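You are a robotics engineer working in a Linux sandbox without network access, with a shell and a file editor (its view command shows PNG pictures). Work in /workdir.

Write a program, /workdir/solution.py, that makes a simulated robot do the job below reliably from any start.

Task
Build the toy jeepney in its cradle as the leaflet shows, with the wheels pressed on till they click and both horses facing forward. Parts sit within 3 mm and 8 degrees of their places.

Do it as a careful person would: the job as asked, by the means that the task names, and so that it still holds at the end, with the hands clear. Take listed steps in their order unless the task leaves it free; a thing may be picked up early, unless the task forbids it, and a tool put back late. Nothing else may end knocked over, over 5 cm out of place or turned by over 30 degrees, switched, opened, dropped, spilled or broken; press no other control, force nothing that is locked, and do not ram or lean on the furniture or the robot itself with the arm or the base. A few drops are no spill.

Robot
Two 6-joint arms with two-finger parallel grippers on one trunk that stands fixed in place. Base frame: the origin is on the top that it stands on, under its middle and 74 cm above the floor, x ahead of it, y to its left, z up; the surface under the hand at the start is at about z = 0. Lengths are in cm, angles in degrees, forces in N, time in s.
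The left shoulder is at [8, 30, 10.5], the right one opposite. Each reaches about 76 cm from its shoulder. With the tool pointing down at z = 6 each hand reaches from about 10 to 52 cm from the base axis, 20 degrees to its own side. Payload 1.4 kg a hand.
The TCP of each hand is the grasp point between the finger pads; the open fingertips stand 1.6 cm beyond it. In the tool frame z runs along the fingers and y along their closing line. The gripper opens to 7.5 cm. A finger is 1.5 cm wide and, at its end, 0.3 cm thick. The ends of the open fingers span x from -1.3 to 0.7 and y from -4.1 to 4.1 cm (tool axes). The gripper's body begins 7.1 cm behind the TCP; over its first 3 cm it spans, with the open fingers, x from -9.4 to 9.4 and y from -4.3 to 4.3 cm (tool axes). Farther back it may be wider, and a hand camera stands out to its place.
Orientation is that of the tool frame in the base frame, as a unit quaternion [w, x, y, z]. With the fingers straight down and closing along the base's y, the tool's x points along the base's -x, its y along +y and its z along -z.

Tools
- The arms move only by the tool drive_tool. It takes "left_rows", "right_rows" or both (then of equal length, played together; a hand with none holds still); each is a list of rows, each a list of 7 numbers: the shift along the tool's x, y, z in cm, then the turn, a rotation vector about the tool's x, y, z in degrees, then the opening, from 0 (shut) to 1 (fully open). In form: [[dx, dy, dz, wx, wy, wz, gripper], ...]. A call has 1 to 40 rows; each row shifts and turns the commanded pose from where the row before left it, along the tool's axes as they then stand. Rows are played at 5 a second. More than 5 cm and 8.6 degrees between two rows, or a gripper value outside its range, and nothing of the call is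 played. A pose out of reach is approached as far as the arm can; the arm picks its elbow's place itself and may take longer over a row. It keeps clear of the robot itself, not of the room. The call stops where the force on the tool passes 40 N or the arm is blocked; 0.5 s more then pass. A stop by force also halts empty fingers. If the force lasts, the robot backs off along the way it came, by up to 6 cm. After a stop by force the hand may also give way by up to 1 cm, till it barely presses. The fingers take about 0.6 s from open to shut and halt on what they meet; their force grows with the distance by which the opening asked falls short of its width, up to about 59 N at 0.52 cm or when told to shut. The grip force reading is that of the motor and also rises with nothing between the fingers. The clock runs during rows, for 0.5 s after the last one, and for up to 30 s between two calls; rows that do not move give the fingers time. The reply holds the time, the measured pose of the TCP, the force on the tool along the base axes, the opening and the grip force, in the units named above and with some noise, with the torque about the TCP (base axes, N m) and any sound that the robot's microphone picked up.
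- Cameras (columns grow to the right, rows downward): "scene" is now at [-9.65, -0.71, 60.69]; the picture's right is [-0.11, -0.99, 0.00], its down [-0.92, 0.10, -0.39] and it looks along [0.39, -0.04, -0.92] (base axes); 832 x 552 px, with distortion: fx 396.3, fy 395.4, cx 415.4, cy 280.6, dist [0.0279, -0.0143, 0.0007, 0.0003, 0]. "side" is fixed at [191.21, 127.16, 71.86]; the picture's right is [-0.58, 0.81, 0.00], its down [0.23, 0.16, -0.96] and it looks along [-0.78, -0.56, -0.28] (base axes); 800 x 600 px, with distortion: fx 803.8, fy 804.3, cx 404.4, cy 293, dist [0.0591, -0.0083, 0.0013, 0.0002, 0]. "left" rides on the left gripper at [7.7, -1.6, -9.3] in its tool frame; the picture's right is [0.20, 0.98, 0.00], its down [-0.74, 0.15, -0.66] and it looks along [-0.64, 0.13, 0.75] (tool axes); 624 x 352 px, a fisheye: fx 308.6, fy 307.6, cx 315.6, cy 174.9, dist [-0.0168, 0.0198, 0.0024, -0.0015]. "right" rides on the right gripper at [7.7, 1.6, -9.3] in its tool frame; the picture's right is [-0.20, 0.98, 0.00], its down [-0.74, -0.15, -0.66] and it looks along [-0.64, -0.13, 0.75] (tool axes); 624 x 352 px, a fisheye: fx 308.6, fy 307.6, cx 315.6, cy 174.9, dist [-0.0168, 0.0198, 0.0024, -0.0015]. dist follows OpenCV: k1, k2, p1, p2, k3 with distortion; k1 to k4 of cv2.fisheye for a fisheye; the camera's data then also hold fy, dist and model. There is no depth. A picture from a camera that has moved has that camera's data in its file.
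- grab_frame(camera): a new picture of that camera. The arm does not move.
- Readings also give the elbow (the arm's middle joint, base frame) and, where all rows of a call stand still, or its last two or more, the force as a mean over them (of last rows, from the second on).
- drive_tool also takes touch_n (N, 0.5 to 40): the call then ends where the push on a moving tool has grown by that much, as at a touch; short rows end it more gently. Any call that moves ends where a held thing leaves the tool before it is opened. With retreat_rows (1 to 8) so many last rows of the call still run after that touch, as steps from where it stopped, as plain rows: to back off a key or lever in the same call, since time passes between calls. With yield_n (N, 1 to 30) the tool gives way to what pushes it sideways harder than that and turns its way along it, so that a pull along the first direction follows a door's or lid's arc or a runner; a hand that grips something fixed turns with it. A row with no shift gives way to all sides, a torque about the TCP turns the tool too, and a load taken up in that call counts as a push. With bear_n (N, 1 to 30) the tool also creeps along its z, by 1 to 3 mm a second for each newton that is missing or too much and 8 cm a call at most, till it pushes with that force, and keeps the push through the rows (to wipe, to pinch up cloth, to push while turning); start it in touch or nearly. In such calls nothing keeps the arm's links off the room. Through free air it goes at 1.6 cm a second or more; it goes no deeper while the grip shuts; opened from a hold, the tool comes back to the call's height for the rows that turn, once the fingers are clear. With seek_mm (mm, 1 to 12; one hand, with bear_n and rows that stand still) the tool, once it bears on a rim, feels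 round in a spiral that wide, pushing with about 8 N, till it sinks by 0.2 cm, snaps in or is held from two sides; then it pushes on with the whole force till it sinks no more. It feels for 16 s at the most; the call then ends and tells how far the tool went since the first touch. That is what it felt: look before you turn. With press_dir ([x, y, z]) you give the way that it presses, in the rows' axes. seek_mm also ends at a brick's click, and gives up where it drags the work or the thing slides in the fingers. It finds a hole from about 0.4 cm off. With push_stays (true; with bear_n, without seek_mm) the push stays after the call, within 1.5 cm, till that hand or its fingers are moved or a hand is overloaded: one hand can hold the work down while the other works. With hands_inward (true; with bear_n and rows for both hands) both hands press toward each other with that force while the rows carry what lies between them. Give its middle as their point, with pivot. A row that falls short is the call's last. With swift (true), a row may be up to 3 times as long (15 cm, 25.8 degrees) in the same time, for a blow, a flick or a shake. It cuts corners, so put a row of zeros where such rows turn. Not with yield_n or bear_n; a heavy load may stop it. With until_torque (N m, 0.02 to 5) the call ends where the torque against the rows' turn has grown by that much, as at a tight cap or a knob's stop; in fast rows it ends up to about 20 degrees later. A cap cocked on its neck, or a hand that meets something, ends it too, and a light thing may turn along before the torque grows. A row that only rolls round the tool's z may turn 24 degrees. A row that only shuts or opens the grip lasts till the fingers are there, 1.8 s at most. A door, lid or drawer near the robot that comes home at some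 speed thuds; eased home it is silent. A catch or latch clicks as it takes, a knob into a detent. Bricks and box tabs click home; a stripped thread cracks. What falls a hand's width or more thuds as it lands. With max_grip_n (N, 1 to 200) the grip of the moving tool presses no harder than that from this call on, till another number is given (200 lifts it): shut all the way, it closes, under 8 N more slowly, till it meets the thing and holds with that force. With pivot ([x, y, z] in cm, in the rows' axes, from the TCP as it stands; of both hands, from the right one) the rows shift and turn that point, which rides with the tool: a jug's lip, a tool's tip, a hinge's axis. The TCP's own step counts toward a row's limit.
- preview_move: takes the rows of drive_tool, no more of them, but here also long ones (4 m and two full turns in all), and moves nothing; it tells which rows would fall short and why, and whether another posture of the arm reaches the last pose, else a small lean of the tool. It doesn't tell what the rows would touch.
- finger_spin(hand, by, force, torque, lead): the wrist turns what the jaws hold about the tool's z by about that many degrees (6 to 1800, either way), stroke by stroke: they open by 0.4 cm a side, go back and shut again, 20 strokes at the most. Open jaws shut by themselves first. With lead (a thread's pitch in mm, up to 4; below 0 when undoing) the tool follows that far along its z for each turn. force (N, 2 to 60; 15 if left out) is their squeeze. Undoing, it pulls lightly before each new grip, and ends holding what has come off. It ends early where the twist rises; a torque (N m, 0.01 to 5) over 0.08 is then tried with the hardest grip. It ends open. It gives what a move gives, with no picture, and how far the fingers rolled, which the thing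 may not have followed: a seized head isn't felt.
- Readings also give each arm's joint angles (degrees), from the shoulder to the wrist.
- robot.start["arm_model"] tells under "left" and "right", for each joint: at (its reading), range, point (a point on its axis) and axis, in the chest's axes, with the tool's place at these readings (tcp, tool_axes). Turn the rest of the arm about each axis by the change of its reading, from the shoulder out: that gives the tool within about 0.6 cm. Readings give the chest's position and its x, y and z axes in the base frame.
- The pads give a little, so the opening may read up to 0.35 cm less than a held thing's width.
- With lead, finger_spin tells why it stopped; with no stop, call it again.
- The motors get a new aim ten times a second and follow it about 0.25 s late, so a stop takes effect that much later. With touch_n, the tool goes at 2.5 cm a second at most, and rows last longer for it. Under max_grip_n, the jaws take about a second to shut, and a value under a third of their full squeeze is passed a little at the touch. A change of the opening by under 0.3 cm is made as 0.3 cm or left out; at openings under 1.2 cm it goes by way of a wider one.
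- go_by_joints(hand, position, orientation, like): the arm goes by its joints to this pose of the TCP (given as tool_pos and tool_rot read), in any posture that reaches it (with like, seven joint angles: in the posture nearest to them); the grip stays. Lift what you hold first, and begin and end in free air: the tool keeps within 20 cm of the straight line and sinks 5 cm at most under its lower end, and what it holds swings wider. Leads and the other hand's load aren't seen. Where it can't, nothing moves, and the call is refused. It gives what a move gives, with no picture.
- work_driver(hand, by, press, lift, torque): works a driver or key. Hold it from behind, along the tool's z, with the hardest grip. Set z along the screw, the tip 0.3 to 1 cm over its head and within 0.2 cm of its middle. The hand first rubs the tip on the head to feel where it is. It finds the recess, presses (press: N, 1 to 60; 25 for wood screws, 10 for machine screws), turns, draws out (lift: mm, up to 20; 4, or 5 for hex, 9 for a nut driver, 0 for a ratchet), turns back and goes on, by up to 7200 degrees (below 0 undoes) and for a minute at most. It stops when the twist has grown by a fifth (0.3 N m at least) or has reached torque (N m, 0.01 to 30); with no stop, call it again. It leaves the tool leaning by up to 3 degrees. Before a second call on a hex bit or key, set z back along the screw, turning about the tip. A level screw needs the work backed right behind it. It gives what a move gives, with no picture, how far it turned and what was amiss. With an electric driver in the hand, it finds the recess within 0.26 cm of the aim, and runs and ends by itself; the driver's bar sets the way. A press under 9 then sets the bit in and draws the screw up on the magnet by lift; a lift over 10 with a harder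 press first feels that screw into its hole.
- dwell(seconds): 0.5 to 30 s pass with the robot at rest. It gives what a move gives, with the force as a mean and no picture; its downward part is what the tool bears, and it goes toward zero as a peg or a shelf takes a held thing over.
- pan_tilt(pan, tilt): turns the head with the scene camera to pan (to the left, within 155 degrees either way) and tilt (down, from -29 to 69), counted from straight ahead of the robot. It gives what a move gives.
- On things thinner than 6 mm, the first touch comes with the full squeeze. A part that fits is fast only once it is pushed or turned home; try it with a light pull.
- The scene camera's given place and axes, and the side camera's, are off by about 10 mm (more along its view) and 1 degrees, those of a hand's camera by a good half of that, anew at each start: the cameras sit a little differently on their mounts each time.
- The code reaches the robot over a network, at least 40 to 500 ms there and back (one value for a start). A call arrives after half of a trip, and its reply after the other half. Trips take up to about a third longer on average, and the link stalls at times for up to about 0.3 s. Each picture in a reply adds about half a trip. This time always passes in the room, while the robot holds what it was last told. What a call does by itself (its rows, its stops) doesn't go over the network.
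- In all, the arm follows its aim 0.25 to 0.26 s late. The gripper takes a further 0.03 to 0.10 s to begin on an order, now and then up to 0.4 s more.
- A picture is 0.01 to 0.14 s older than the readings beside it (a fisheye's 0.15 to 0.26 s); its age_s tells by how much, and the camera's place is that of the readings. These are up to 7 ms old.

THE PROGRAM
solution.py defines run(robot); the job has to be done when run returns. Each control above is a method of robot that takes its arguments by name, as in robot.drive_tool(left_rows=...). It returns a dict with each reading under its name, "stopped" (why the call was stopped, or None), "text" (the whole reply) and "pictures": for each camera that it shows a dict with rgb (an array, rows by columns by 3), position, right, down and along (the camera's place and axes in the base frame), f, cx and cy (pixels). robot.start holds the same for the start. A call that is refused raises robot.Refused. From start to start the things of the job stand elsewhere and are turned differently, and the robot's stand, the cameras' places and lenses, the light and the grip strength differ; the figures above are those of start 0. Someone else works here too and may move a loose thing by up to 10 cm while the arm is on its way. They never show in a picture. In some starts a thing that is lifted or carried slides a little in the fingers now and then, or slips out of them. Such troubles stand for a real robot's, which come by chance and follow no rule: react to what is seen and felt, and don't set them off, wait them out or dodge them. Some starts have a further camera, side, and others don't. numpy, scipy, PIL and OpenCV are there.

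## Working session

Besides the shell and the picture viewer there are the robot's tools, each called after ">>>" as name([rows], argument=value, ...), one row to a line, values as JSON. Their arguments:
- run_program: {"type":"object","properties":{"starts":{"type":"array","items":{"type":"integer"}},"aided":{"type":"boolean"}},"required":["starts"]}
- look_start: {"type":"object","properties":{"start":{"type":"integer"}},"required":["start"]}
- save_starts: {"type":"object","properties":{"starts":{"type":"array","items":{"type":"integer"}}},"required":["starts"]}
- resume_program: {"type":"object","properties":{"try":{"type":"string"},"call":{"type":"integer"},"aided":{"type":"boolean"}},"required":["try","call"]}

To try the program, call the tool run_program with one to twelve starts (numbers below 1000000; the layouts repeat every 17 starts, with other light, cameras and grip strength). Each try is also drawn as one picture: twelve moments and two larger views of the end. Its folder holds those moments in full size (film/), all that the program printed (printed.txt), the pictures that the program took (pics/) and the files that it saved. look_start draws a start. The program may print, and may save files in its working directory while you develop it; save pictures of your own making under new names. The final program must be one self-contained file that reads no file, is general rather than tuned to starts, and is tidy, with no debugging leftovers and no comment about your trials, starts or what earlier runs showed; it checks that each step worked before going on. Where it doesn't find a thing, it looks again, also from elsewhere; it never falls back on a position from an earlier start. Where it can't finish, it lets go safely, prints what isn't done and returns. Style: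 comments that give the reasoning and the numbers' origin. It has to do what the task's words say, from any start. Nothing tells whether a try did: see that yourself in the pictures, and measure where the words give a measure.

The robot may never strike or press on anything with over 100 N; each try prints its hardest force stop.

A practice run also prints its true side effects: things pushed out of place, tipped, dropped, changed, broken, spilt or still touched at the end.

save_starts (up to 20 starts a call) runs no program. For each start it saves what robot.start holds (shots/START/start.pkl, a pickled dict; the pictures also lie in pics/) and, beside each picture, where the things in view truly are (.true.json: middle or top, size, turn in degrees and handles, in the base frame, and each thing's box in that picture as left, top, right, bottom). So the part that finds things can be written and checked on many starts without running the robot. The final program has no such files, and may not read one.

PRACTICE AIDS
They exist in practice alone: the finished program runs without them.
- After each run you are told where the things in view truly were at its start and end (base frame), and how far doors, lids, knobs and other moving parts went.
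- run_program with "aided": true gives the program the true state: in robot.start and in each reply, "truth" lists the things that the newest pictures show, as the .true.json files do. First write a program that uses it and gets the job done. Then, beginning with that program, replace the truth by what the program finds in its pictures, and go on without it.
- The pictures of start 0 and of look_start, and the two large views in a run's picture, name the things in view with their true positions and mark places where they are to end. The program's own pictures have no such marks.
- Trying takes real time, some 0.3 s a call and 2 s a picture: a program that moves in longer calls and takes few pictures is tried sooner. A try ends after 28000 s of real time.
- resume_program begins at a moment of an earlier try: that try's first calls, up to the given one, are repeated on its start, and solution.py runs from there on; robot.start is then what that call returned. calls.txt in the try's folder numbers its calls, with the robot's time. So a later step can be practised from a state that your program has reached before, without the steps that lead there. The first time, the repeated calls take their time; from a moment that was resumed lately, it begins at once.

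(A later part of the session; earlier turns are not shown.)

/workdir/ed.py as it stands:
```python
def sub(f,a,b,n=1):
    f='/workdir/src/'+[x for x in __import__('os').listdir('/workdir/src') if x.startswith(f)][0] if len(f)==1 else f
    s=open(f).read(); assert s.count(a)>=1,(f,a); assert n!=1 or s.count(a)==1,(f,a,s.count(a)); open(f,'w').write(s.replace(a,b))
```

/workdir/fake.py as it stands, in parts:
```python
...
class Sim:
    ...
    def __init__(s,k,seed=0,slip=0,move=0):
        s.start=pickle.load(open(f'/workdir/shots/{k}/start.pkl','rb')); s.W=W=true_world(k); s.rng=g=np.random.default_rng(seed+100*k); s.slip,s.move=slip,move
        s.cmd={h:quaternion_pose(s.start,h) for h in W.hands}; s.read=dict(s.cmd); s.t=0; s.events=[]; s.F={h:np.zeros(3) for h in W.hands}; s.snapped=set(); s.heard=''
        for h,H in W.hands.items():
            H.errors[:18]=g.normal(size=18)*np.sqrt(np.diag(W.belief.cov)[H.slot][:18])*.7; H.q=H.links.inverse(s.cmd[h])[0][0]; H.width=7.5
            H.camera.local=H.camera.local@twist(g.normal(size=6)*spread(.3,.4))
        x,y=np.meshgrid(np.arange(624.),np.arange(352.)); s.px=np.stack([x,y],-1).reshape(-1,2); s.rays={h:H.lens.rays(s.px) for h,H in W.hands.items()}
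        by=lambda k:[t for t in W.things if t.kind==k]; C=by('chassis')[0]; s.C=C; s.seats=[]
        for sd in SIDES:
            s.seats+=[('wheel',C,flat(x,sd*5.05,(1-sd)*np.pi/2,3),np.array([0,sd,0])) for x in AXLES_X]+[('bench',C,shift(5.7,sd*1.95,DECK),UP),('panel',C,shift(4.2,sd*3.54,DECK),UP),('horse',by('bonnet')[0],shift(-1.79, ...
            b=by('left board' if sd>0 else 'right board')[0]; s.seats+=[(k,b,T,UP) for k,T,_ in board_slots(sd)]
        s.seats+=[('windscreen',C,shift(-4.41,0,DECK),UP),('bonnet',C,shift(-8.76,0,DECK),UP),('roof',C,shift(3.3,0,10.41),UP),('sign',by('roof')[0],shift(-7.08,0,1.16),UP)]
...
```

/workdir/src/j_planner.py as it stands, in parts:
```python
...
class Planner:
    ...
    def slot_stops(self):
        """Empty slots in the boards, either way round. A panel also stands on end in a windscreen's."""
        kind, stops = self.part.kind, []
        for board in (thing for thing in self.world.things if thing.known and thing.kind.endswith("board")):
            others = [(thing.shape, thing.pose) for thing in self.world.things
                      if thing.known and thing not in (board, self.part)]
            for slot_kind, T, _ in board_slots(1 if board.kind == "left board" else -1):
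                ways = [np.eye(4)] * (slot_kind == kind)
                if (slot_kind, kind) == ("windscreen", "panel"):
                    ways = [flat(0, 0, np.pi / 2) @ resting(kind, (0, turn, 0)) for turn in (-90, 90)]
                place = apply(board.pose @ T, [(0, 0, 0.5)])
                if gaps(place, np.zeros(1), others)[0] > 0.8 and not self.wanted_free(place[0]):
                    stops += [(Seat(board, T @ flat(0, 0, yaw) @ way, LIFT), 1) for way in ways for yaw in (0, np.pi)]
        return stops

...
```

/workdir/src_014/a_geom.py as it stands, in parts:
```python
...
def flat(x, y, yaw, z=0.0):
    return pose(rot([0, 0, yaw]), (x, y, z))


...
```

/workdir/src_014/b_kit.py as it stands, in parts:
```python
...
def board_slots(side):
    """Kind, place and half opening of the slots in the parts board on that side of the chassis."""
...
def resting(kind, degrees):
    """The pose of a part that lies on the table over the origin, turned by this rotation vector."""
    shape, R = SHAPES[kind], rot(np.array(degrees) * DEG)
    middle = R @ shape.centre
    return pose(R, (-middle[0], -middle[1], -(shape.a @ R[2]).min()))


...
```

```bash
cd /workdir && python - <<'E'
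from ed import sub
sub('j','''        """Empty slots in the boards, either way round. A panel also stands on end in a windscreen's."""''','''        """Empty slots in the boards, either way round. All are as wide, so a panel also stands on end
        in a windscreen's, and a horse stands in any."""''')
sub('j','''                    ways = [flat(0, 0, np.pi / 2) @ resting(kind, (0, turn, 0)) for turn in (-90, 90)]
''','''                    ways = [flat(0, 0, np.pi / 2) @ resting(kind, (0, turn, 0)) for turn in (-90, 90)]
                if kind == "horse" and slot_kind in ("windscreen", "sign", "panel"):
                    ways = [flat(0, 0, np.pi / 2 * (slot_kind != "panel"))]
''')
sub('fake.py',"s.seats+=[(k,b,T,UP) for k,T,_ in board_slots(sd)]","s.seats+=[(k,b,T,UP) for k,T,_ in board_slots(sd)]+[('horse',b,T@flat(0,0,np.pi/2*(k!='panel')),UP) for k,T,_ in board_slots(sd) if k in('windscreen','sign','panel')]")
E
export OMP_NUM_THREADS=1 OPENBLAS_NUM_THREADS=1
(timeout 560 python fake.py 3 2>&1 | tail -5 | cut -c1-700) & (timeout 560 python fake.py 8 2>&1 | tail -5 | cut -c1-700); wait; for k in 3 8; do grep -E "MOVE|SETBACK|board |early|WRONG|SIM" /tmp/fk/$k/log.txt | cut -c1-150; echo; done
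```

```text
The jeepney is built.
8 OK 215s robot 486s rss 278MB 
The jeepney is built.
3 OK 288s robot 686s rss 292MB 200:HIT bench -1.1 | 203:HIT panel -0.3 | 242:LIMIT -1.00 | 273:HIT bench -0.9
  18   20.5   0.1m   fit left board 57 28 -55 0.69/12.6
  18   20.5   0.1m   fit left board 57 28 -55 0.71/13.3
  18   20.5   0.2m   fit right board 30 2 -45 0.68/13.8
  18   20.5   0.2m   fit right board 30 2 -44 0.76/16.5
  21   26.8   0.4m   look hand 0.96/1.4/941, hand 0.99/0.2/796, hand 1.04/0.2/921, hand 0.91/0.1/799, chassis 0.82/0.5/621, chassis 0.79/0.9/549, chas
  23   31.2   0.4m   look sign 1.05/0.1/214, hand 0.87/0.1/853, chassis 0.91/0.4/642, sign 1.03/0.2/239, right board 0.86/0.5/165 || true -17.7 -0.9 1
  23   31.2   0.5m MOVE wheel left cost 0.6 grip -0.23 0.05 0.87 | -119.3 119.3 -15.7 skew 0 0 0 to chassis
  25   33.8   0.5m   look hand 1.02/0.1/818, left board 0.94/0.5/891, wheel 1.03/0.1/318, bonnet 0.88/0.2/401 || true -9.4 12.8 3.0 yaw -10 err -0.02 
  27   35.8   0.5m   look hand 1.01/0.1/792, left board 0.94/0.2/912, wheel 1.04/0.2/413, bonnet 0.87/0.3/402 || true -9.4 12.8 3.0 yaw -10 err -0.02 
  31   40.8   0.5m   look hand 0.99/0.0/630, wheel 0.90/0.2/496, left board 0.93/0.2/883, bonnet 0.89/0.2/409 || true -9.5 12.8 4.5 yaw -10 err -0.01 
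  33   43.2   0.5m   look hand 0.99/0.1/617, chassis 0.87/0.2/723, wheel 0.88/0.1/494, left board 0.91/0.3/674, sign 1.04/0.2/181 || true -8.9 7.1 3.8
  35   45.0   0.5m   look hand 0.95/0.0/633, chassis 0.91/0.1/885, wheel 0.81/0.3/393, left board 0.88/0.2/599, sign 1.04/0.2/159 || true -8.9 6.5 3.0
  42   55.9   0.6m   look hand 1.00/0.1/751, chassis 0.82/0.2/809, wheel 1.03/0.1/222, left board 0.92/0.1/762, sign 0.99/0.3/121 
  42   55.9   0.7m MOVE windscreen left cost 10.9 grip 0.00 -0.66 5.63 | -104.1 104.1 37.9 skew 0 0 0 to table
  44   59.1   0.8m   look hand 1.06/0.2/803, chassis 0.82/0.2/706, wheel 1.08/0.3/47, left board 0.83/0.1/446, windscreen 0.86/0.2/158 || true 8.5 10.
  46   61.1   0.8m   look hand 1.06/0.1/797, chassis 0.89/0.2/644, left board 0.79/0.2/363, windscreen 0.89/0.2/169 || true 8.5 10.6 3.9 yaw -10 err -
  48   64.4   0.9m    board 5.43 0.95 -25.00 -10.00 1.55 -50.00 -10.00 2.62 0.00 0.00
  51   69.6   0.9m   look hand 1.06/0.1/689, chassis 0.86/0.2/1029, wheel 1.06/0.2/73, windscreen 0.88/0.1/170, left board 0.82/0.2/318 || true 4.2 8.
  62   88.9   0.9m   look hand 0.95/0.1/478, windscreen 0.90/2.3/196, right board 0.91/0.3/45, roof 0.77/0.3/124 || true -18.4 -33.7 3.1 yaw 164 err -
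  62   88.9   1.0m MOVE wheel left cost 3.8 grip 0.00 0.05 0.90 | -127.3 127.3 0.0 skew 0 0 0 to chassis
  64   96.3   1.0m   look hand 1.01/0.1/762, chassis 0.85/0.2/336, wheel 0.95/0.3/165, left board 0.91/0.2/952, wheel 1.03/0.1/406 || true -5.0 10.4 3
  66   97.9   1.1m   look hand 1.02/0.0/785, chassis 0.85/0.2/333, wheel 0.91/0.2/177, left board 0.92/0.1/943, wheel 1.03/0.2/414 || true -5.0 10.4 3
  70  102.7   1.1m   look hand 0.98/0.0/608, chassis 0.87/0.1/320, wheel 0.95/0.2/173, wheel 0.85/0.3/510, left board 0.91/0.1/970 || true -5.0 10.5 4
  72  105.5   1.1m   look hand 0.98/0.0/654, chassis 0.84/0.2/920, wheel 0.87/0.2/65, wheel 0.89/0.1/507, left board 0.86/0.1/508 || true 7.1 7.2 3.9 
  74  107.3   1.1m   look hand 0.98/0.0/603, chassis 0.87/0.1/1046, wheel 0.94/0.2/81, wheel 0.87/0.3/352, left board 0.87/0.1/481 || true 7.1 6.5 3.0
  81  118.2   1.2m   look hand 1.01/0.1/751, chassis 0.86/0.1/1248, wheel 1.03/0.3/210, wheel 0.97/0.3/154, left board 0.88/0.5/625 
  81  118.2   1.2m MOVE wheel left cost 0.7 grip 0.00 0.05 0.90 | -127.3 127.3 0.0 skew 0 0 0 to chassis
  83  125.0   1.2m   look hand 1.01/0.1/783, right board 0.93/0.3/849, wheel 1.00/0.2/308 || true -9.7 -18.8 3.0 yaw 180 err -0.03 -0.00 0.01
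  85  127.0   1.2m   look hand 1.02/0.0/797, right board 0.94/0.1/871, wheel 1.02/0.1/409 || true -9.7 -18.8 3.0 yaw 180 err -0.03 -0.00 0.01
  89  132.0   1.2m   look hand 0.97/0.1/611, wheel 0.84/0.3/490, right board 0.93/0.2/881 || true -9.7 -18.8 4.5 yaw 180 err -0.02 -0.00 0.01
  91  134.4   1.3m   look hand 0.98/0.0/658, chassis 0.88/0.2/778, wheel 0.84/0.1/493, right board 0.87/0.4/391 || true -8.9 -7.2 3.8 yaw 180 err -0.0
  93  136.2   1.3m   look hand 0.98/0.0/658, chassis 0.88/0.1/925, wheel 0.79/0.2/402, right board 0.93/0.2/322, sign 1.05/0.2/90 || true -8.9 -6.5 3.
  99  145.8   1.3m   look hand 0.98/0.1/761, chassis 0.86/0.1/1138, wheel 1.00/0.4/210, wheel 0.85/0.3/51, right board 0.84/0.3/383, sign 1.02/0.1/96 
  99  145.8   1.3m MOVE wheel left cost 1.2 grip 0.00 0.05 0.90 | -127.3 127.3 0.0 skew 0 0 0 to chassis
 101  148.2   1.3m   look hand 1.00/0.0/752, right board 0.93/0.1/972, wheel 1.01/0.1/316, windscreen 0.86/0.6/200 || true -1.2 -18.8 3.0 yaw 180 err 
 103  150.2   1.3m   look hand 1.00/0.0/772, right board 0.93/0.1/1023, wheel 1.02/0.2/414, roof 0.80/0.5/209, windscreen 0.84/0.3/194 || true -1.2 -1
 107  155.2   1.4m   look hand 0.97/0.1/597, wheel 0.83/0.2/505, right board 0.91/0.1/1030, roof 0.80/0.5/108, windscreen 0.86/0.3/180 || true -1.2 -1
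 109  157.6   1.4m   look hand 0.98/0.1/651, chassis 0.82/0.2/1020, wheel 0.83/0.2/481, right board 0.90/0.2/615 || true 7.1 -7.1 3.9 yaw 180 err -0.0
 111  159.4   1.4m   look hand 0.99/0.1/577, chassis 0.83/0.2/1046, wheel 0.79/0.1/335, right board 0.91/0.1/546 || true 7.1 -6.5 3.0 yaw 180 err -0.0
 117  169.0   1.4m   look hand 1.02/0.1/763, chassis 0.82/0.1/951, wheel 1.04/0.4/185, wheel 1.00/1.1/158, right board 0.92/0.2/577 
 128  191.5   1.6m   look hand 1.04/0.1/916, chassis 0.94/0.2/438, wheel 0.79/0.6/266, wheel 0.61/0.9/74, left board 0.83/0.4/394 
 132  195.9   1.8m   look bench 1.01/0.3/923, left board 1.02/0.3/61 || true 10.0 23.8 1.1 yaw -19 err 0.01 0.02 -0.00
   SIM HIT bench -1.1
   SIM HIT panel -0.3
 139  208.8   1.8m   look hand 1.05/0.1/917, chassis 0.87/0.4/609, wheel 0.78/0.6/94, wheel 0.65/0.4/49, left board 0.81/0.6/575 
 141  215.4   1.9m   look bench 1.00/0.2/441, hand 0.95/0.1/902, chassis 0.79/0.4/332, bench 0.99/0.4/364, left board 0.84/0.1/564, sign 1.04/0.3/59 |
 141  215.4   2.0m MOVE bench left cost 11.8 grip 2.70 -0.00 2.40 | -0.0 -140.0 -0.0 skew 6 0 -8 to table
 144  227.9   2.1m   look hand 1.00/0.1/623, chassis 0.81/0.2/715, wheel 0.97/0.2/347, bench 0.77/1.0/295, left board 0.91/0.3/721, bench 1.01/0.5/538
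 146  229.9   2.1m   look hand 1.00/0.1/628, wheel 0.98/0.1/344, chassis 0.89/0.2/358, wheel 0.98/0.3/343, bench 0.72/0.3/363, left board 0.92/0.3/674
 150  235.5   2.1m   look hand 1.00/0.1/617, chassis 0.81/0.1/697, wheel 0.98/0.2/355, bench 0.79/5.1/270, left board 0.92/0.3/715, bench 1.00/0.4/544
 150  235.5   2.1m    SETBACK the fingers did not close on the bench
 150  235.5   2.2m MOVE bench left cost 11.7 grip 4.74 -0.00 2.38 | -173.9 0.0 46.6 skew -14 0 8 to chassis
   SIM LIMIT -1.00
 152  243.9   2.3m   look hand 1.02/0.1/664, chassis 0.82/0.3/557, bench 0.96/1.1/333, left board 0.86/0.3/445, bench 1.01/0.3/272 || true 5.6 25.2 1.
 154  245.7   2.3m   look hand 1.02/0.1/643, chassis 0.89/0.2/463, bench 0.98/0.6/360, left board 0.87/0.4/532, bench 1.00/0.4/370 || true 5.6 25.2 1.
 156  247.7   2.3m   look hand 1.02/0.1/643, chassis 0.73/0.3/264, wheel 0.54/0.2/23, bench 0.97/0.4/352, left board 0.72/0.5/252, bench 1.00/0.2/389 
 160  252.5   2.3m   look hand 1.03/0.0/760, wheel 0.98/0.2/111, chassis 0.95/0.5/73, bench 0.93/1.8/247, left board 0.82/0.4/339, bench 1.01/0.3/357 
 162  255.9   2.3m   look hand 0.98/0.1/752, chassis 0.83/0.1/953, wheel 0.81/0.4/110, wheel 1.05/0.7/74, bench 0.94/0.5/246, left board 0.82/0.4/258,
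 164  257.9   2.3m   look hand 0.94/0.1/743, chassis 0.83/0.1/1024, wheel 0.83/0.3/113, wheel 1.03/0.1/59, wheel 1.07/0.3/54, bench 0.93/0.3/233, left
 169  265.2   2.4m   look hand 0.92/0.1/661, chassis 0.82/0.1/798, wheel 0.82/0.3/96, wheel 1.02/0.3/67, wheel 1.09/0.6/57, bench 0.90/0.3/255, left b
   SIM HIT bench -0.9
 179  282.2   2.5m   look hand 1.03/0.1/910, chassis 1.02/0.1/57, left board 0.91/0.2/401 
 179  282.2   2.7m MOVE bench left cost 10.4 grip -2.95 0.00 2.15 | 0.0 130.0 0.0 skew 0 0 0 to table
 183  287.6   2.8m   look hand 1.05/0.1/682, bench 0.97/0.3/211, left board 0.78/0.4/41 || true -1.2 36.6 1.1 yaw 210 err 0.03 -0.00 -0.00
 200  310.5   2.8m MOVE bench left cost 1.8 grip -0.40 0.00 2.46 | 0.0 160.0 -0.0 skew 0 0 0 to chassis
 212  325.5   2.9m   look hand 1.02/0.1/741, chassis 0.86/0.2/347, bench 0.95/0.4/292, wheel 0.93/0.4/128, wheel 0.93/0.6/136, bench 0.96/0.2/312, lef
 214  327.7   2.9m   look hand 0.98/0.1/737, bench 0.97/0.3/461, chassis 0.78/0.1/366, wheel 0.85/0.3/110, wheel 0.89/0.5/101, bench 0.98/0.2/321, lef
 218  333.9   2.9m   look hand 0.98/0.1/695, chassis 0.73/0.2/394, bench 0.88/0.5/265, wheel 0.92/0.2/118, wheel 0.90/0.2/116, bench 0.78/0.2/245, lef
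 218  333.9   3.0m MOVE windscreen left cost 0.5 grip 0.00 -0.40 5.81 | -116.4 116.4 20.5 skew 0 0 0 to chassis
 224  341.9   3.0m   look hand 0.93/0.1/449, windscreen 0.85/0.2/215, right board 1.00/0.2/73, roof 0.91/0.3/266 || true -18.4 -33.7 3.1 yaw 164 err -
 230  354.3   3.0m   look hand 1.05/0.0/670, bench 0.99/0.4/650, chassis 0.89/0.2/501, bench 1.00/0.2/227, wheel 0.99/0.3/127, wheel 1.05/0.2/84, wind
 232  356.3   3.1m   look hand 1.05/0.0/674, bench 1.00/0.3/682, chassis 0.83/0.1/693, bench 0.97/0.6/587, wheel 1.02/0.3/131, wheel 1.05/0.3/71, whee
 236  362.5   3.1m   look hand 1.05/0.0/765, bench 0.99/0.1/607, chassis 0.79/0.3/518, bench 0.97/0.4/509, wheel 1.01/0.2/117, wheel 1.07/0.3/77, wind
 236  362.5   3.1m MOVE bonnet left cost 0.5 grip -0.40 0.00 3.01 | 0.0 160.0 0.0 skew 0 0 0 to chassis
 248  378.3   3.2m   look hand 1.01/0.1/641, chassis 0.72/0.3/162, windscreen 1.00/0.1/129, wheel 0.95/0.7/112, wheel 0.77/0.7/95, bench 0.99/0.3/40, 
 250  380.3   3.2m   look hand 1.01/0.1/634, windscreen 0.89/0.5/248, chassis 0.68/0.5/190, wheel 0.99/1.2/111, wheel 0.79/0.6/84, bonnet 0.96/0.0/119
 256  388.7   3.2m   look hand 0.99/0.0/858, windscreen 0.86/0.2/322, chassis 0.78/0.2/275, wheel 1.02/0.7/54, wheel 0.82/0.4/40, bonnet 0.95/0.1/961,
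 256  388.7   3.3m    early sign 0.06 0.06
 256  388.7   3.3m    early horse 0.00 0.00
 256  388.7   3.4m    early horse 2.76 inf
 256  388.7   3.4m MOVE horse left cost 11.3 grip -1.44 0.00 3.33 | 0.0 150.0 0.0 skew 0 0 0 to table
 258  392.5   3.4m   look hand 1.07/0.1/796, left board 0.84/0.1/550, horse 0.67/0.4/53 || true 6.9 15.3 2.6 yaw 70 err -0.02 -0.01 0.00
 260  394.5   3.4m   look hand 1.07/0.1/796, wheel 1.09/0.1/117, chassis 0.60/0.2/67, left board 0.86/0.1/558, horse 0.63/0.4/69 || true 6.9 15.3 2.6 
 264  399.3   3.5m   look hand 1.06/0.0/723, horse 0.73/0.1/60, left board 0.85/0.1/506 || true 6.9 15.3 4.1 yaw 69 err -0.03 0.00 0.00
 266  404.7   3.5m   look hand 0.97/0.1/558, horse 0.73/0.2/60, right board 0.94/0.1/513 || true -16.8 -35.0 4.2 yaw -51 err 0.01 -0.02 0.00
 275  416.8   3.5m   look hand 1.03/0.1/691, horse! 0.14/1.1/83, right board 0.94/0.1/563 || true -16.9 -35.1 1.8 yaw -51 err 0.02 -0.03 -0.85
 277  420.8   3.5m MOVE panel left cost 0.5 grip -0.40 0.00 5.81 | 0.0 160.0 0.0 skew 0 0 0 to chassis
 279  423.4   3.5m   look hand 1.05/0.1/758, chassis 0.78/0.3/503, right board 0.88/0.2/617, panel 0.81/0.9/263, roof 0.77/0.4/631 || true -5.2 -26.7 
 281  425.4   3.5m   look hand 1.04/0.1/748, chassis 0.83/0.2/520, wheel 1.03/0.3/250, right board 0.87/0.2/643, panel 0.84/0.4/330, roof 0.82/0.2/686
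 285  430.4   3.6m   look hand 1.04/0.1/664, chassis 0.85/0.2/562, wheel 1.04/0.2/158, panel 0.79/0.2/352, right board 0.87/0.2/697, roof 0.82/0.1/706
 287  433.4   3.6m   look hand 1.04/0.1/682, bench 1.00/0.4/609, chassis 0.71/0.5/288, wheel 0.81/0.4/130, wheel 1.05/0.5/106, windscreen 1.05/0.1/60,
 289  435.4   3.6m   look hand 1.04/0.1/684, bench 1.00/0.3/621, chassis 0.74/0.2/288, windscreen 1.00/0.3/182, bench 0.82/0.3/130, wheel 0.84/0.2/153
 295  445.4   3.6m   look hand 1.06/0.0/802, bench 1.01/0.2/546, chassis 0.61/0.6/301, bench 1.02/0.3/189, wheel 0.81/0.4/119, windscreen 1.01/0.2/118
 295  445.4   3.6m MOVE panel left cost 2.6 grip -0.40 0.00 5.81 | 0.0 160.0 0.0 skew -8 0 3 to chassis
 297  448.2   3.6m   look hand 0.98/0.0/616, chassis 0.80/0.1/501, bonnet 0.88/0.2/469, wheel 0.97/0.3/372, windscreen 0.81/0.3/204, left board 0.87/0
 299  450.2   3.7m   look hand 0.98/0.0/613, wheel 0.98/0.2/439, chassis 0.80/0.2/484, bonnet 0.92/0.1/361, windscreen 0.72/0.5/166, left board 0.85/0
 303  455.0   3.7m   look hand 1.05/0.1/680, chassis 0.79/0.1/595, wheel 0.98/0.2/457, bonnet 0.98/0.1/302, windscreen 0.72/0.2/165, panel 0.83/0.9/33
 305  457.8   3.7m   look hand 1.04/0.1/686, panel 0.86/0.7/700, bench 0.98/1.2/393, bench 0.94/0.8/188, chassis 0.62/0.7/139, panel 0.82/0.5/333, lef
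 307  459.8   3.7m   look hand 1.03/0.1/685, panel 0.91/0.3/864, bench 0.98/0.4/449, bench 0.88/0.6/232, chassis 0.66/0.4/151, panel 0.82/0.3/333, lef
 313  470.0   3.7m   look hand 1.05/0.0/790, panel 0.72/0.4/698, bench 0.95/1.1/350, bench 0.91/0.5/230, chassis! 0.34/0.4/130, wheel 0.82/0.4/85, whe
 315  473.4   3.8m   look hand 1.00/0.0/871, bonnet 0.93/0.3/719, panel 0.84/0.6/266, chassis 0.68/0.5/329, bench 1.01/0.5/150, windscreen 0.86/0.1/26
 319  477.0   3.8m   look hand 0.96/0.0/892, bonnet 0.96/0.2/602, chassis 0.74/0.3/428, wheel 0.67/0.7/121, windscreen 0.84/0.5/125, panel 0.59/0.8/73
 319  477.0   3.8m MOVE roof right cost 5.8 grip 1.20 0.00 3.05 | 0.0 180.0 0.0 skew 0 0 0 to table
 322  490.3   3.9m   look hand 0.79/1.2/574, chassis 0.60/0.8/240, roof 0.92/1.0/1018, right board 0.90/0.4/546 || true 9.7 -38.6 1.4 yaw 166 err 0.27
 324  491.9   3.9m   look hand 0.95/0.2/633, chassis 0.77/0.4/402, roof 0.93/0.6/1200, right board 0.92/0.2/582 || true 9.7 -38.6 1.4 yaw 166 err 0.30
 326  493.9   3.9m   look hand 0.95/0.1/638, chassis 0.80/0.2/384, roof 0.93/0.3/1266, right board 0.93/0.2/570 || true 9.7 -38.6 1.4 yaw 166 err 0.30
 330  498.9   3.9m   look hand 1.01/0.1/542, chassis 0.81/0.2/380, roof 0.98/0.2/1223, right board 0.94/0.2/529 || true 9.7 -38.7 3.0 yaw 166 err 0.32
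 332  504.9   3.9m   look hand 1.00/0.1/563, chassis 0.82/0.4/378, roof 0.98/0.1/1226, right board 0.91/0.2/756 || true -2.6 -40.8 4.1 yaw 45 err 0.28
 341  517.0   4.0m   look hand 1.00/0.1/663, chassis 0.81/0.2/357, roof 0.92/2.5/1227, right board 0.90/0.2/779 || true -2.7 -40.7 1.4 yaw 45 err 0.29
 341  517.0   4.0m MOVE roof left cost 0.9 grip -1.60 0.00 2.96 | 0.0 160.0 0.0 skew 0 0 0 to chassis
 344  527.3   4.0m   look hand 1.02/0.1/749, chassis 0.79/0.2/102, roof 0.93/0.5/1048, right board 0.92/0.2/653, horse 0.67/2.7/84 || true -2.7 -40.7 
 346  529.3   4.0m   look hand 1.01/0.1/748, chassis 0.85/0.2/98, roof 0.94/0.2/1086, right board 0.91/0.5/647, horse 0.68/0.9/86 || true -2.7 -40.7 1
 350  534.3   4.0m   look hand 1.00/0.1/528, chassis 0.85/0.2/158, roof 0.92/0.1/1148, right board 0.89/0.2/557, horse 0.68/0.5/91 || true -2.7 -40.6 
 352  538.3   4.1m   look hand 1.00/0.1/546, roof 0.91/0.0/1209, left board 0.85/0.1/247, right board 0.92/0.1/248 || true 3.3 0.1 14.5 yaw -0 err -0.
< truncated lines 119-166 >
...3/0.2/418, bench 0.93/0.4/233 || true 3.8 13.4 3.0 yaw 1 err -0.00 -0.
  49   66.6   0.6m   look hand 0.99/0.1/574, wheel 0.91/0.3/504, left board 0.94/0.2/999, bench 0.98/0.4/253 || true 3.8 13.4 4.5 yaw 1 err -0.01 -0.0
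  51   68.8   0.7m   look hand 1.00/0.0/588, chassis 0.86/0.5/1018, wheel 0.91/0.3/63, wheel 0.93/0.2/419, left board 0.94/0.3/638 || true 7.1 7.2 3.7
  53   70.6   0.7m   look hand 1.00/0.1/510, chassis 0.86/0.3/1081, wheel 0.91/0.3/75, wheel 0.98/0.2/273, left board 0.93/0.3/603 || true 7.1 6.4 3.0
  59   79.6   0.7m   look hand 1.00/0.1/619, chassis 0.88/0.2/1290, wheel 1.02/0.3/166, wheel 1.03/0.8/122, left board 0.90/0.3/604 
  59   79.6   0.7m MOVE wheel left cost 0.5 grip 0.00 0.05 0.90 | -127.3 127.3 0.0 skew 0 0 0 to chassis
  61   87.0   0.8m   look hand 0.99/0.1/662, right board 0.94/0.5/836, wheel 1.01/0.2/330 || true -9.2 -13.0 3.0 yaw 169 err 0.01 0.02 0.00
  63   89.0   0.8m   look hand 1.00/0.0/688, right board 0.94/0.3/862, wheel 1.02/0.3/418 || true -9.2 -13.0 3.0 yaw 169 err 0.01 0.02 0.00
  67   93.8   0.8m   look hand 0.99/0.1/611, wheel 0.87/0.1/504, right board 0.93/0.2/885 || true -9.2 -13.1 4.5 yaw 169 err 0.01 0.02 -0.00
  69   96.0   0.8m   look hand 0.99/0.1/631, chassis 0.89/0.2/774, wheel 0.87/0.1/500, right board 0.87/0.4/435 || true -8.9 -7.2 3.8 yaw 180 err -0.0
  71   97.8   0.8m   look hand 0.99/0.1/638, chassis 0.89/0.1/875, wheel 0.83/0.2/387, right board 0.85/0.2/392 || true -8.9 -6.5 3.1 yaw 180 err -0.0
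  78  108.9   0.8m   look hand 1.00/0.1/694, chassis 0.87/0.2/1182, wheel 1.00/0.3/232, wheel 0.84/0.1/32, right board 0.86/0.3/424 
  78  108.9   0.9m MOVE wheel left cost 1.2 grip 0.00 0.05 0.90 | -127.3 127.3 0.0 skew 0 0 0 to chassis
  80  111.1   0.9m   look hand 0.98/0.1/620, right board 0.92/0.2/988, wheel 1.02/0.1/343, sign 1.01/0.4/128 || true -0.8 -14.6 3.0 yaw 169 err -0.01 
  82  113.1   0.9m   look hand 0.99/0.1/652, right board 0.92/0.2/1035, wheel 1.02/0.1/408, sign 0.92/0.2/72 || true -0.8 -14.6 3.0 yaw 169 err -0.02 
  86  117.9   0.9m   look hand 0.97/0.1/590, wheel 0.88/0.3/503, right board 0.91/0.1/1036, sign 0.91/0.5/28 || true -0.9 -14.6 4.5 yaw 169 err -0.01 
  88  120.3   0.9m   look hand 0.99/0.1/642, chassis 0.81/0.1/1014, wheel 0.83/0.3/427, right board 0.88/0.3/727 || true 7.1 -7.2 3.7 yaw 180 err -0.0
  90  122.1   1.0m   look hand 0.99/0.1/577, chassis 0.84/0.1/1045, wheel 0.86/0.1/310, right board 0.88/0.2/729 || true 7.1 -6.5 3.1 yaw 180 err -0.0
  97  132.8   1.0m   look hand 1.00/0.1/686, chassis 0.81/0.1/984, wheel 1.03/0.4/195, wheel 0.99/1.0/171, right board 0.89/0.2/751 
  97  132.8   1.2m MOVE bench left cost 9.4 grip -0.75 0.00 2.15 | 0.0 130.0 -0.0 skew 0 0 0 to table
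 109  153.0   1.3m   look hand 1.05/0.1/661, chassis 0.85/0.2/443, bench 0.99/0.2/298, right board 0.92/0.4/308, sign 0.97/0.4/93 || true -17.9 -28.5 
 118  165.1   1.3m   look hand 1.06/0.1/775, chassis 0.83/0.2/420, bench 0.99/3.6/240, right board 0.84/0.8/377, sign 0.93/0.9/95 || true -17.9 -28.5 
 118  165.1   1.3m MOVE bench left cost 1.3 grip -0.25 0.00 2.52 | 0.0 170.0 0.0 skew 0 0 0 to chassis
 120  168.7   1.3m   look hand 0.96/0.2/643, chassis 0.83/0.3/710, bench 0.82/2.0/219, right board 0.94/0.6/572, sign 1.04/0.5/134 || true -17.9 -28.5
 122  170.5   1.3m   look hand 1.02/0.1/744, chassis 0.86/0.2/740, bench 0.91/0.7/312, right board 0.94/0.3/487, sign 1.03/0.4/142 || true -17.9 -28.5
 124  172.5   1.4m   look hand 1.03/0.1/785, chassis 0.88/0.1/638, bench 0.94/0.6/392, right board 0.94/0.3/483, sign 0.93/0.2/118 || true -17.9 -28.5
 128  177.3   1.4m   look hand 1.03/0.0/717, chassis 0.84/0.1/649, bench 1.01/0.3/467, right board 0.93/0.4/466, sign 0.91/0.4/139 || true -17.8 -28.5
 130  181.1   1.4m   look hand 0.95/0.0/707, chassis 0.80/0.2/751, wheel 0.80/0.9/147, wheel 1.06/0.6/123, bench 1.00/0.1/472, left board 0.89/0.3/535
 132  183.1   1.4m   look hand 0.90/0.1/709, chassis 0.80/0.2/772, wheel 0.78/0.3/151, wheel 1.07/0.3/122, bench 1.01/0.1/472, left board 0.91/0.2/543
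 136  189.3   1.4m   look hand 0.96/0.1/797, chassis 0.75/0.1/670, wheel 1.03/0.9/127, wheel 0.79/0.8/128, bench 0.91/0.3/285, left board 0.88/0.4/531
 136  189.3   1.6m MOVE bench left cost 7.4 grip -4.74 0.00 2.38 | 0.0 150.0 0.0 skew 0 0 0 to chassis
 138  192.3   1.6m   look hand 1.03/0.2/698, bench 0.92/0.3/222, left board 0.90/0.3/380 || true 3.5 31.7 1.1 yaw 203 err 0.05 0.00 0.02
 140  194.1   1.6m   look hand 1.06/0.1/803, bench 0.97/0.3/258, left board 0.88/0.3/515 || true 3.5 31.7 1.1 yaw 203 err 0.05 0.01 0.02
 142  196.1   1.7m   look hand 1.05/0.1/797, bench 0.95/0.2/258, left board 0.91/0.3/393 || true 3.5 31.7 1.1 yaw 203 err 0.05 0.00 0.02
 146  201.1   1.7m   look hand 1.05/0.0/766, bench 0.99/0.4/256, left board 0.92/0.1/406 || true 3.5 31.7 2.6 yaw 203 err 0.04 -0.00 0.02
 148  204.7   1.7m   look hand 1.01/0.0/760, chassis 0.81/0.3/517, bench 0.95/0.4/260, wheel 0.92/0.2/79, wheel 0.83/0.5/80, bench 0.98/0.3/240, left 
 150  206.7   1.7m   look hand 0.98/0.0/759, chassis 0.82/0.2/673, bench 0.90/0.4/266, wheel 0.89/0.1/64, wheel 0.88/0.3/58, bench 0.99/0.2/240, left 
 155  214.0   1.7m   look hand 1.03/0.0/808, chassis 0.79/0.1/569, bench 0.94/0.3/249, wheel 0.87/0.4/75, wheel 0.87/0.3/67, bench 0.97/0.2/219, left 
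 155  214.0   1.8m MOVE windscreen left cost 3.8 grip 0.00 -2.51 5.88 | -116.4 -116.4 -20.5 skew -8 0 -3 to chassis
 157  218.2   1.8m   look hand 0.98/0.1/669, chassis 0.88/0.1/984, wheel 0.94/0.5/283, bench 1.01/0.6/273, bench 1.03/0.5/219, wheel 0.87/0.7/173, lef
 159  220.2   1.8m   look hand 0.99/0.0/674, chassis 0.88/0.2/911, wheel 0.98/0.4/267, bench 1.01/0.7/261, bench 0.99/0.5/156, wheel 0.92/0.2/139, lef
 161  223.5   1.9m    board 4.37 2.97 -25.00 10.00 3.00 0.00 10.00 3.14 -25.00 0.00
 164  227.5   1.9m   look hand 0.94/0.2/654, chassis 0.90/0.1/883, wheel 0.97/0.4/381, bench 1.00/0.4/302, wheel 0.98/0.3/159, bench 0.99/0.4/142, win
 166  230.5   2.0m   look hand 1.02/0.1/658, chassis 0.75/0.1/871, bench 0.95/1.9/285, bench 0.85/0.7/243, wheel 0.86/0.5/121, wheel 0.85/0.6/91, whee
 168  232.5   2.0m   look hand 1.02/0.1/655, chassis 0.78/0.4/953, bench 0.96/0.6/367, bench 0.85/0.3/258, wheel 0.86/0.7/116, wheel 0.92/0.6/95, whee
 172  238.7   2.0m   look hand 1.06/0.0/786, chassis 0.73/0.1/824, bench 0.74/0.5/184, bench 0.74/1.1/168, wheel 0.82/0.3/105, wheel 0.87/0.3/92, whee
 172  238.7   2.0m MOVE bonnet left cost 4.0 grip -0.40 0.00 3.01 | 0.0 160.0 0.0 skew -7 0 -19 to chassis
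 182  254.7   2.1m   look hand 0.99/0.1/577, chassis 0.81/0.4/165, windscreen 1.03/0.2/124, wheel 0.97/0.6/130, wheel 0.73/0.9/92, bench 0.86/0.2/38, 
 184  256.7   2.1m   look hand 1.00/0.1/584, windscreen 0.89/0.5/247, chassis 0.82/0.4/190, wheel 0.81/0.5/85, wheel 1.01/0.7/94, bonnet 0.96/0.3/1212
 188  262.9   2.2m   look hand 1.01/0.1/811, windscreen 0.87/0.4/343, chassis 0.75/0.5/281, wheel 1.04/0.6/56, wheel 0.71/0.4/38, bonnet 0.94/0.1/943,
 188  262.9   2.3m    early sign 0.00 0.00
 188  262.9   2.3m    early horse 0.00 0.00
 188  262.9   2.3m    early horse 3.07 3.07
 188  262.9   2.3m MOVE panel left cost 0.5 grip -0.40 0.00 5.81 | 0.0 160.0 0.0 skew 0 0 0 to chassis
 190  265.7   2.4m   look hand 1.05/0.1/767, chassis 0.82/0.2/515, wheel 0.99/0.6/368, bonnet 1.01/0.4/162, right board 0.87/0.1/622, panel 0.81/0.2/2
 192  267.7   2.4m   look hand 1.05/0.0/767, chassis 0.82/0.2/509, wheel 1.02/0.4/386, bonnet 1.03/0.4/98, windscreen 0.87/0.3/94, right board 0.88/0.
 196  272.5   2.4m   look hand 1.01/0.2/578, chassis 0.81/0.2/504, wheel 1.04/0.3/338, bonnet 1.02/0.2/66, windscreen 0.89/0.3/49, panel 0.66/0.1/500,
 198  275.3   2.4m   look hand 1.01/0.2/600, bench 1.00/0.6/620, chassis 0.67/0.6/258, wheel 0.80/0.5/123, windscreen 1.03/0.2/96, wheel 1.07/0.3/101,
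 200  277.3   2.5m   look hand 1.01/0.2/600, bench 1.00/0.6/586, chassis 0.62/0.5/314, windscreen 0.98/0.2/201, wheel 0.78/0.4/135, wheel 1.07/0.1/90,
 205  286.2   2.5m   look hand 1.05/0.0/791, bench 0.99/0.3/550, chassis 0.57/0.6/257, bench 1.00/0.4/171, windscreen 1.00/0.2/146, wheel 0.83/0.4/131
 205  286.2   2.5m MOVE panel left cost 0.5 grip -0.40 0.00 5.81 | 0.0 160.0 0.0 skew 0 0 0 to chassis
 207  289.0   2.5m   look hand 1.05/0.0/792, chassis 0.87/0.1/491, bench 1.01/0.6/311, bonnet 1.00/0.3/61, windscreen 0.89/0.2/60, left board 0.90/0.3
 209  291.0   2.5m   look hand 1.05/0.0/776, chassis 0.77/0.2/527, bench 1.03/0.5/322, wheel 0.88/0.6/220, bonnet 1.06/0.2/52, windscreen 1.02/0.1/23,
 213  296.0   2.5m   look hand 1.02/0.1/587, chassis 0.82/0.2/531, bench 0.97/0.5/328, wheel 0.90/0.4/244, panel 0.67/0.1/492, left board 0.86/0.5/464
 215  298.6   2.6m   look hand 1.02/0.2/597, panel 0.80/1.0/716, bench 0.96/1.4/308, bench 0.98/1.6/189, chassis 0.93/0.7/94, wheel 0.90/0.2/36, panel
 217  300.6   2.6m   look hand 1.01/0.1/595, panel 0.90/0.1/870, bench 0.98/0.6/396, bench 0.96/0.8/261, chassis 0.93/0.1/102, panel 0.67/0.0/491, lef
 222  309.3   2.6m   look hand 1.05/0.0/798, panel 0.70/0.1/707, bench 0.82/0.9/245, bench 0.90/0.6/251, chassis 0.41/0.2/105, wheel 0.63/0.5/54, pane
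 224  311.3   2.6m   look hand 1.01/0.1/927, bonnet 0.91/0.2/541, chassis 0.57/0.3/184, windscreen 0.81/0.2/267, right board 0.84/0.3/469 || true -4.4
 226  315.3   2.7m   look hand 1.01/0.1/908, bench 0.99/0.4/604, bonnet 0.86/0.4/418, panel 0.88/0.8/263, chassis 0.52/0.5/225, bench 0.91/0.2/211, wi
 228  317.1   2.7m   look hand 0.96/0.1/888, panel 0.92/0.2/760, bonnet 0.96/0.2/718, chassis 0.78/0.1/559, bench 1.03/0.4/479, wheel 0.66/0.5/175, wi
 228  317.1   2.7m MOVE roof left cost 2.8 grip -1.74 0.00 2.88 | 0.0 150.0 0.0 skew 0 0 0 to chassis
 230  321.1   2.7m   look hand 1.01/0.1/694, chassis 0.86/0.4/99, roof 0.88/0.5/772, right board 0.95/0.4/328 || true 10.8 -42.0 1.4 yaw 9 err -0.01 0
 232  323.1   2.8m   look hand 1.01/0.0/683, chassis 0.85/0.2/105, roof 0.89/0.2/1038, right board 0.94/0.2/302, sign 1.04/0.2/67 || true 10.8 -42.0 1
 234  325.1   2.8m   look hand 1.01/0.0/683, chassis 0.86/0.2/85, roof 0.87/0.2/1128, right board 0.94/0.2/256, sign 1.06/0.2/55 || true 10.8 -42.0 1.
 238  330.1   2.8m   look hand 1.01/0.2/584, chassis 0.85/0.1/68, roof 0.90/0.1/1257, right board 0.94/0.1/232 || true 10.7 -41.9 2.9 yaw 9 err -0.01 
 240  334.5   2.8m   look hand 1.01/0.2/587, roof 0.89/0.0/1257, left board 0.84/0.1/230, right board 0.93/0.2/190 || true 3.3 -0.0 14.6 yaw -0 err -0
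 242  336.5   2.8m   look hand 1.01/0.2/585, roof 0.88/0.0/1247, left board 0.86/0.1/269, right board 0.92/0.1/247 || true 3.3 0.0 13.0 yaw 0 err -0.0
 245  341.6   2.9m   look hand 1.01/0.1/694, roof 0.86/0.1/1028, left board 0.84/0.1/369, right board 0.91/0.2/208 || true 3.3 0.0 11.9 yaw 0 err -0.0
 247  345.4   2.9m MOVE sign left cost 1.8 grip 0.40 0.00 2.51 | 177.3 0.0 -31.3 skew 0 0 0 to roof
 249  351.0   2.9m   look hand 1.02/0.1/818, sign 1.05/0.1/226, right board 0.61/0.5/41 || true -4.0 -36.9 1.3 yaw -77 err 0.02 -0.00 -0.01
 251  352.8   2.9m   look hand 1.02/0.1/818, sign 1.05/0.1/282, right board 0.68/0.4/49 || true -4.0 -36.9 1.3 yaw -77 err 0.02 -0.00 -0.01
 253  354.8   2.9m   look hand 1.02/0.1/815, sign 1.05/0.1/322, right board 0.99/0.1/123 || true -4.0 -36.9 1.3 yaw -77 err 0.02 -0.00 -0.01
 257  359.6   3.0m   look hand 0.99/0.1/605, sign 1.06/0.1/363, right board 1.05/0.1/97 || true -3.9 -36.9 2.8 yaw -77 err 0.02 -0.00 -0.01
 259  363.4   3.0m   look hand 0.99/0.1/656, windscreen 0.72/0.5/97, bonnet 1.02/0.3/101, chassis 0.82/0.4/67, panel 0.79/0.2/47, sign 1.05/0.1/353, r
 261  365.4   3.0m   look hand 1.00/0.1/651, bonnet 1.00/0.2/144, chassis 0.81/0.2/91, windscreen 0.72/0.3/109, panel 0.84/0.1/50, sign 1.06/0.1/355, 
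 265  371.8   3.0m   look hand 1.00/0.1/724, bonnet 1.02/0.2/116, windscreen 0.72/0.4/91, chassis 0.79/0.2/79, roof 0.84/0.1/760, sign 1.05/0.1/174, l
 265  371.8   3.0m MOVE horse left cost 0.8 grip -0.30 0.00 2.82 | 0.0 170.0 0.0 skew 0 0 0 to bonnet
 267  376.6   3.1m   look hand 1.04/0.1/711, right board 0.88/0.2/672, horse 0.54/0.5/51 || true 6.9 -24.9 2.6 yaw -101 err -0.01 0.01 -0.01
 269  378.6   3.1m   look hand 1.04/0.1/736, right board 0.88/0.1/718, horse 0.56/0.2/65 || true 6.9 -24.9 2.6 yaw -101 err -0.00 0.01 -0.01
 273  383.4   3.1m   look hand 1.02/0.1/567, horse 0.71/0.3/82, right board 0.88/0.1/707 || true 7.0 -24.9 4.1 yaw -101 err -0.00 0.01 -0.00
 275  388.2   3.1m   look hand 0.98/0.1/509, chassis 0.77/0.1/240, roof 0.92/0.1/136, windscreen 0.61/0.6/62, wheel 0.90/0.3/40, wheel 0.98/0.5/37, ho
 277  390.2   3.1m   look hand 0.99/0.1/507, chassis 0.78/0.2/261, roof 0.91/0.3/85, wheel 0.83/0.1/51, windscreen 0.56/0.1/38, wheel 1.01/0.1/36, hor
 283  398.6   3.2m   look hand 1.02/0.1/758, chassis 0.75/0.2/226, roof 0.81/0.1/209, windscreen 0.66/0.3/63, wheel 0.86/0.3/42, sign 1.03/0.1/27, whe
 283  398.6   3.2m MOVE horse left cost 7.2 grip -0.59 0.00 2.68 | 0.0 150.0 0.0 skew 14 0 -8 to bonnet
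 285  403.6   3.2m   look hand 1.03/0.1/702, left board 0.87/0.1/743, horse 0.70/0.6/56 || true 8.9 23.0 2.6 yaw 101 err -0.02 -0.00 0.01
 287  405.6   3.3m   look hand 1.04/0.1/699, left board 0.89/0.1/736, horse 0.75/0.4/65 || true 8.9 23.0 2.6 yaw 101 err -0.02 -0.00 0.01
 291  410.6   3.3m   look hand 1.02/0.1/578, horse 0.72/0.6/84, left board 0.90/0.1/679 || true 8.6 22.9 3.9 yaw 101 err -0.04 0.06 -0.02
 293  415.6   3.3m   look hand 0.98/0.1/537, roof 0.75/0.6/237, windscreen 0.59/0.9/121, wheel 0.90/0.5/58, sign 0.83/0.3/50, chassis 0.77/0.2/60, hor
 295  417.6   3.3m   look hand 0.99/0.1/536, roof 0.88/0.1/221, chassis 0.68/0.3/119, windscreen 0.64/0.8/108, wheel 0.95/0.3/61, sign 1.00/0.5/31, wh
 300  424.9   3.3m   look hand 1.03/0.1/774, windscreen 0.53/1.0/146, chassis 0.73/0.4/115, sign 0.96/0.4/83, wheel 0.87/0.2/50, wheel 0.81/0.1/25, bo
 304  434.7   3.4m   look hand 1.02/0.0/928, bonnet 0.92/0.6/419, chassis 0.58/0.4/335, wheel 0.91/0.4/196, sign 1.00/0.4/84, roof 0.93/0.3/1411, righ
 306  438.5   3.4m   look hand 1.00/0.0/921, roof 0.70/0.1/666, bonnet 0.91/0.1/427, sign 1.02/0.7/158, chassis 0.57/0.2/91, windscreen 0.68/0.4/92, l
 310  444.7   3.4m   look hand 0.99/0.0/892, roof 0.97/0.3/1603, chassis 0.80/0.2/330, sign 0.91/0.3/106, panel 0.41/1.2/466, right board 0.87/0.3/507
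 312  451.5   3.5m   look hand 1.01/0.0/896, roof 0.94/0.1/1641, bonnet 0.96/0.2/482, chassis 0.82/0.3/360, wheel 0.72/0.7/124, panel! 0.34/0.8/389, l
 316  467.1   3.5m   look hand 0.75/1.4/843, roof 0.76/1.2/955, panel 0.89/2.0/737, chassis 0.79/0.7/491, wheel 0.99/0.4/205, bench 0.98/0.4/115, sign
 319  479.0   3.6m   look hand 1.03/0.0/920, panel! 0.28/0.6/119, chassis 0.61/0.2/63, roof 0.87/0.4/869, sign 0.97/0.3/105, right board 0.83/0.4/211 
 321  480.8   3.6m   look hand 1.03/0.0/930, roof 0.90/0.2/387, sign 1.00/0.5/131, wheel 0.64/0.5/107, chassis 0.62/0.5/101, bonnet 0.94/0.7/577, hors
 323  482.4   3.6m   look hand 1.03/0.0/933, roof 0.78/0.3/149, sign 0.96/0.4/100, chassis 0.46/0.2/41, bonnet 0.90/0.2/515, horse 0.60/0.2/58, right 
```

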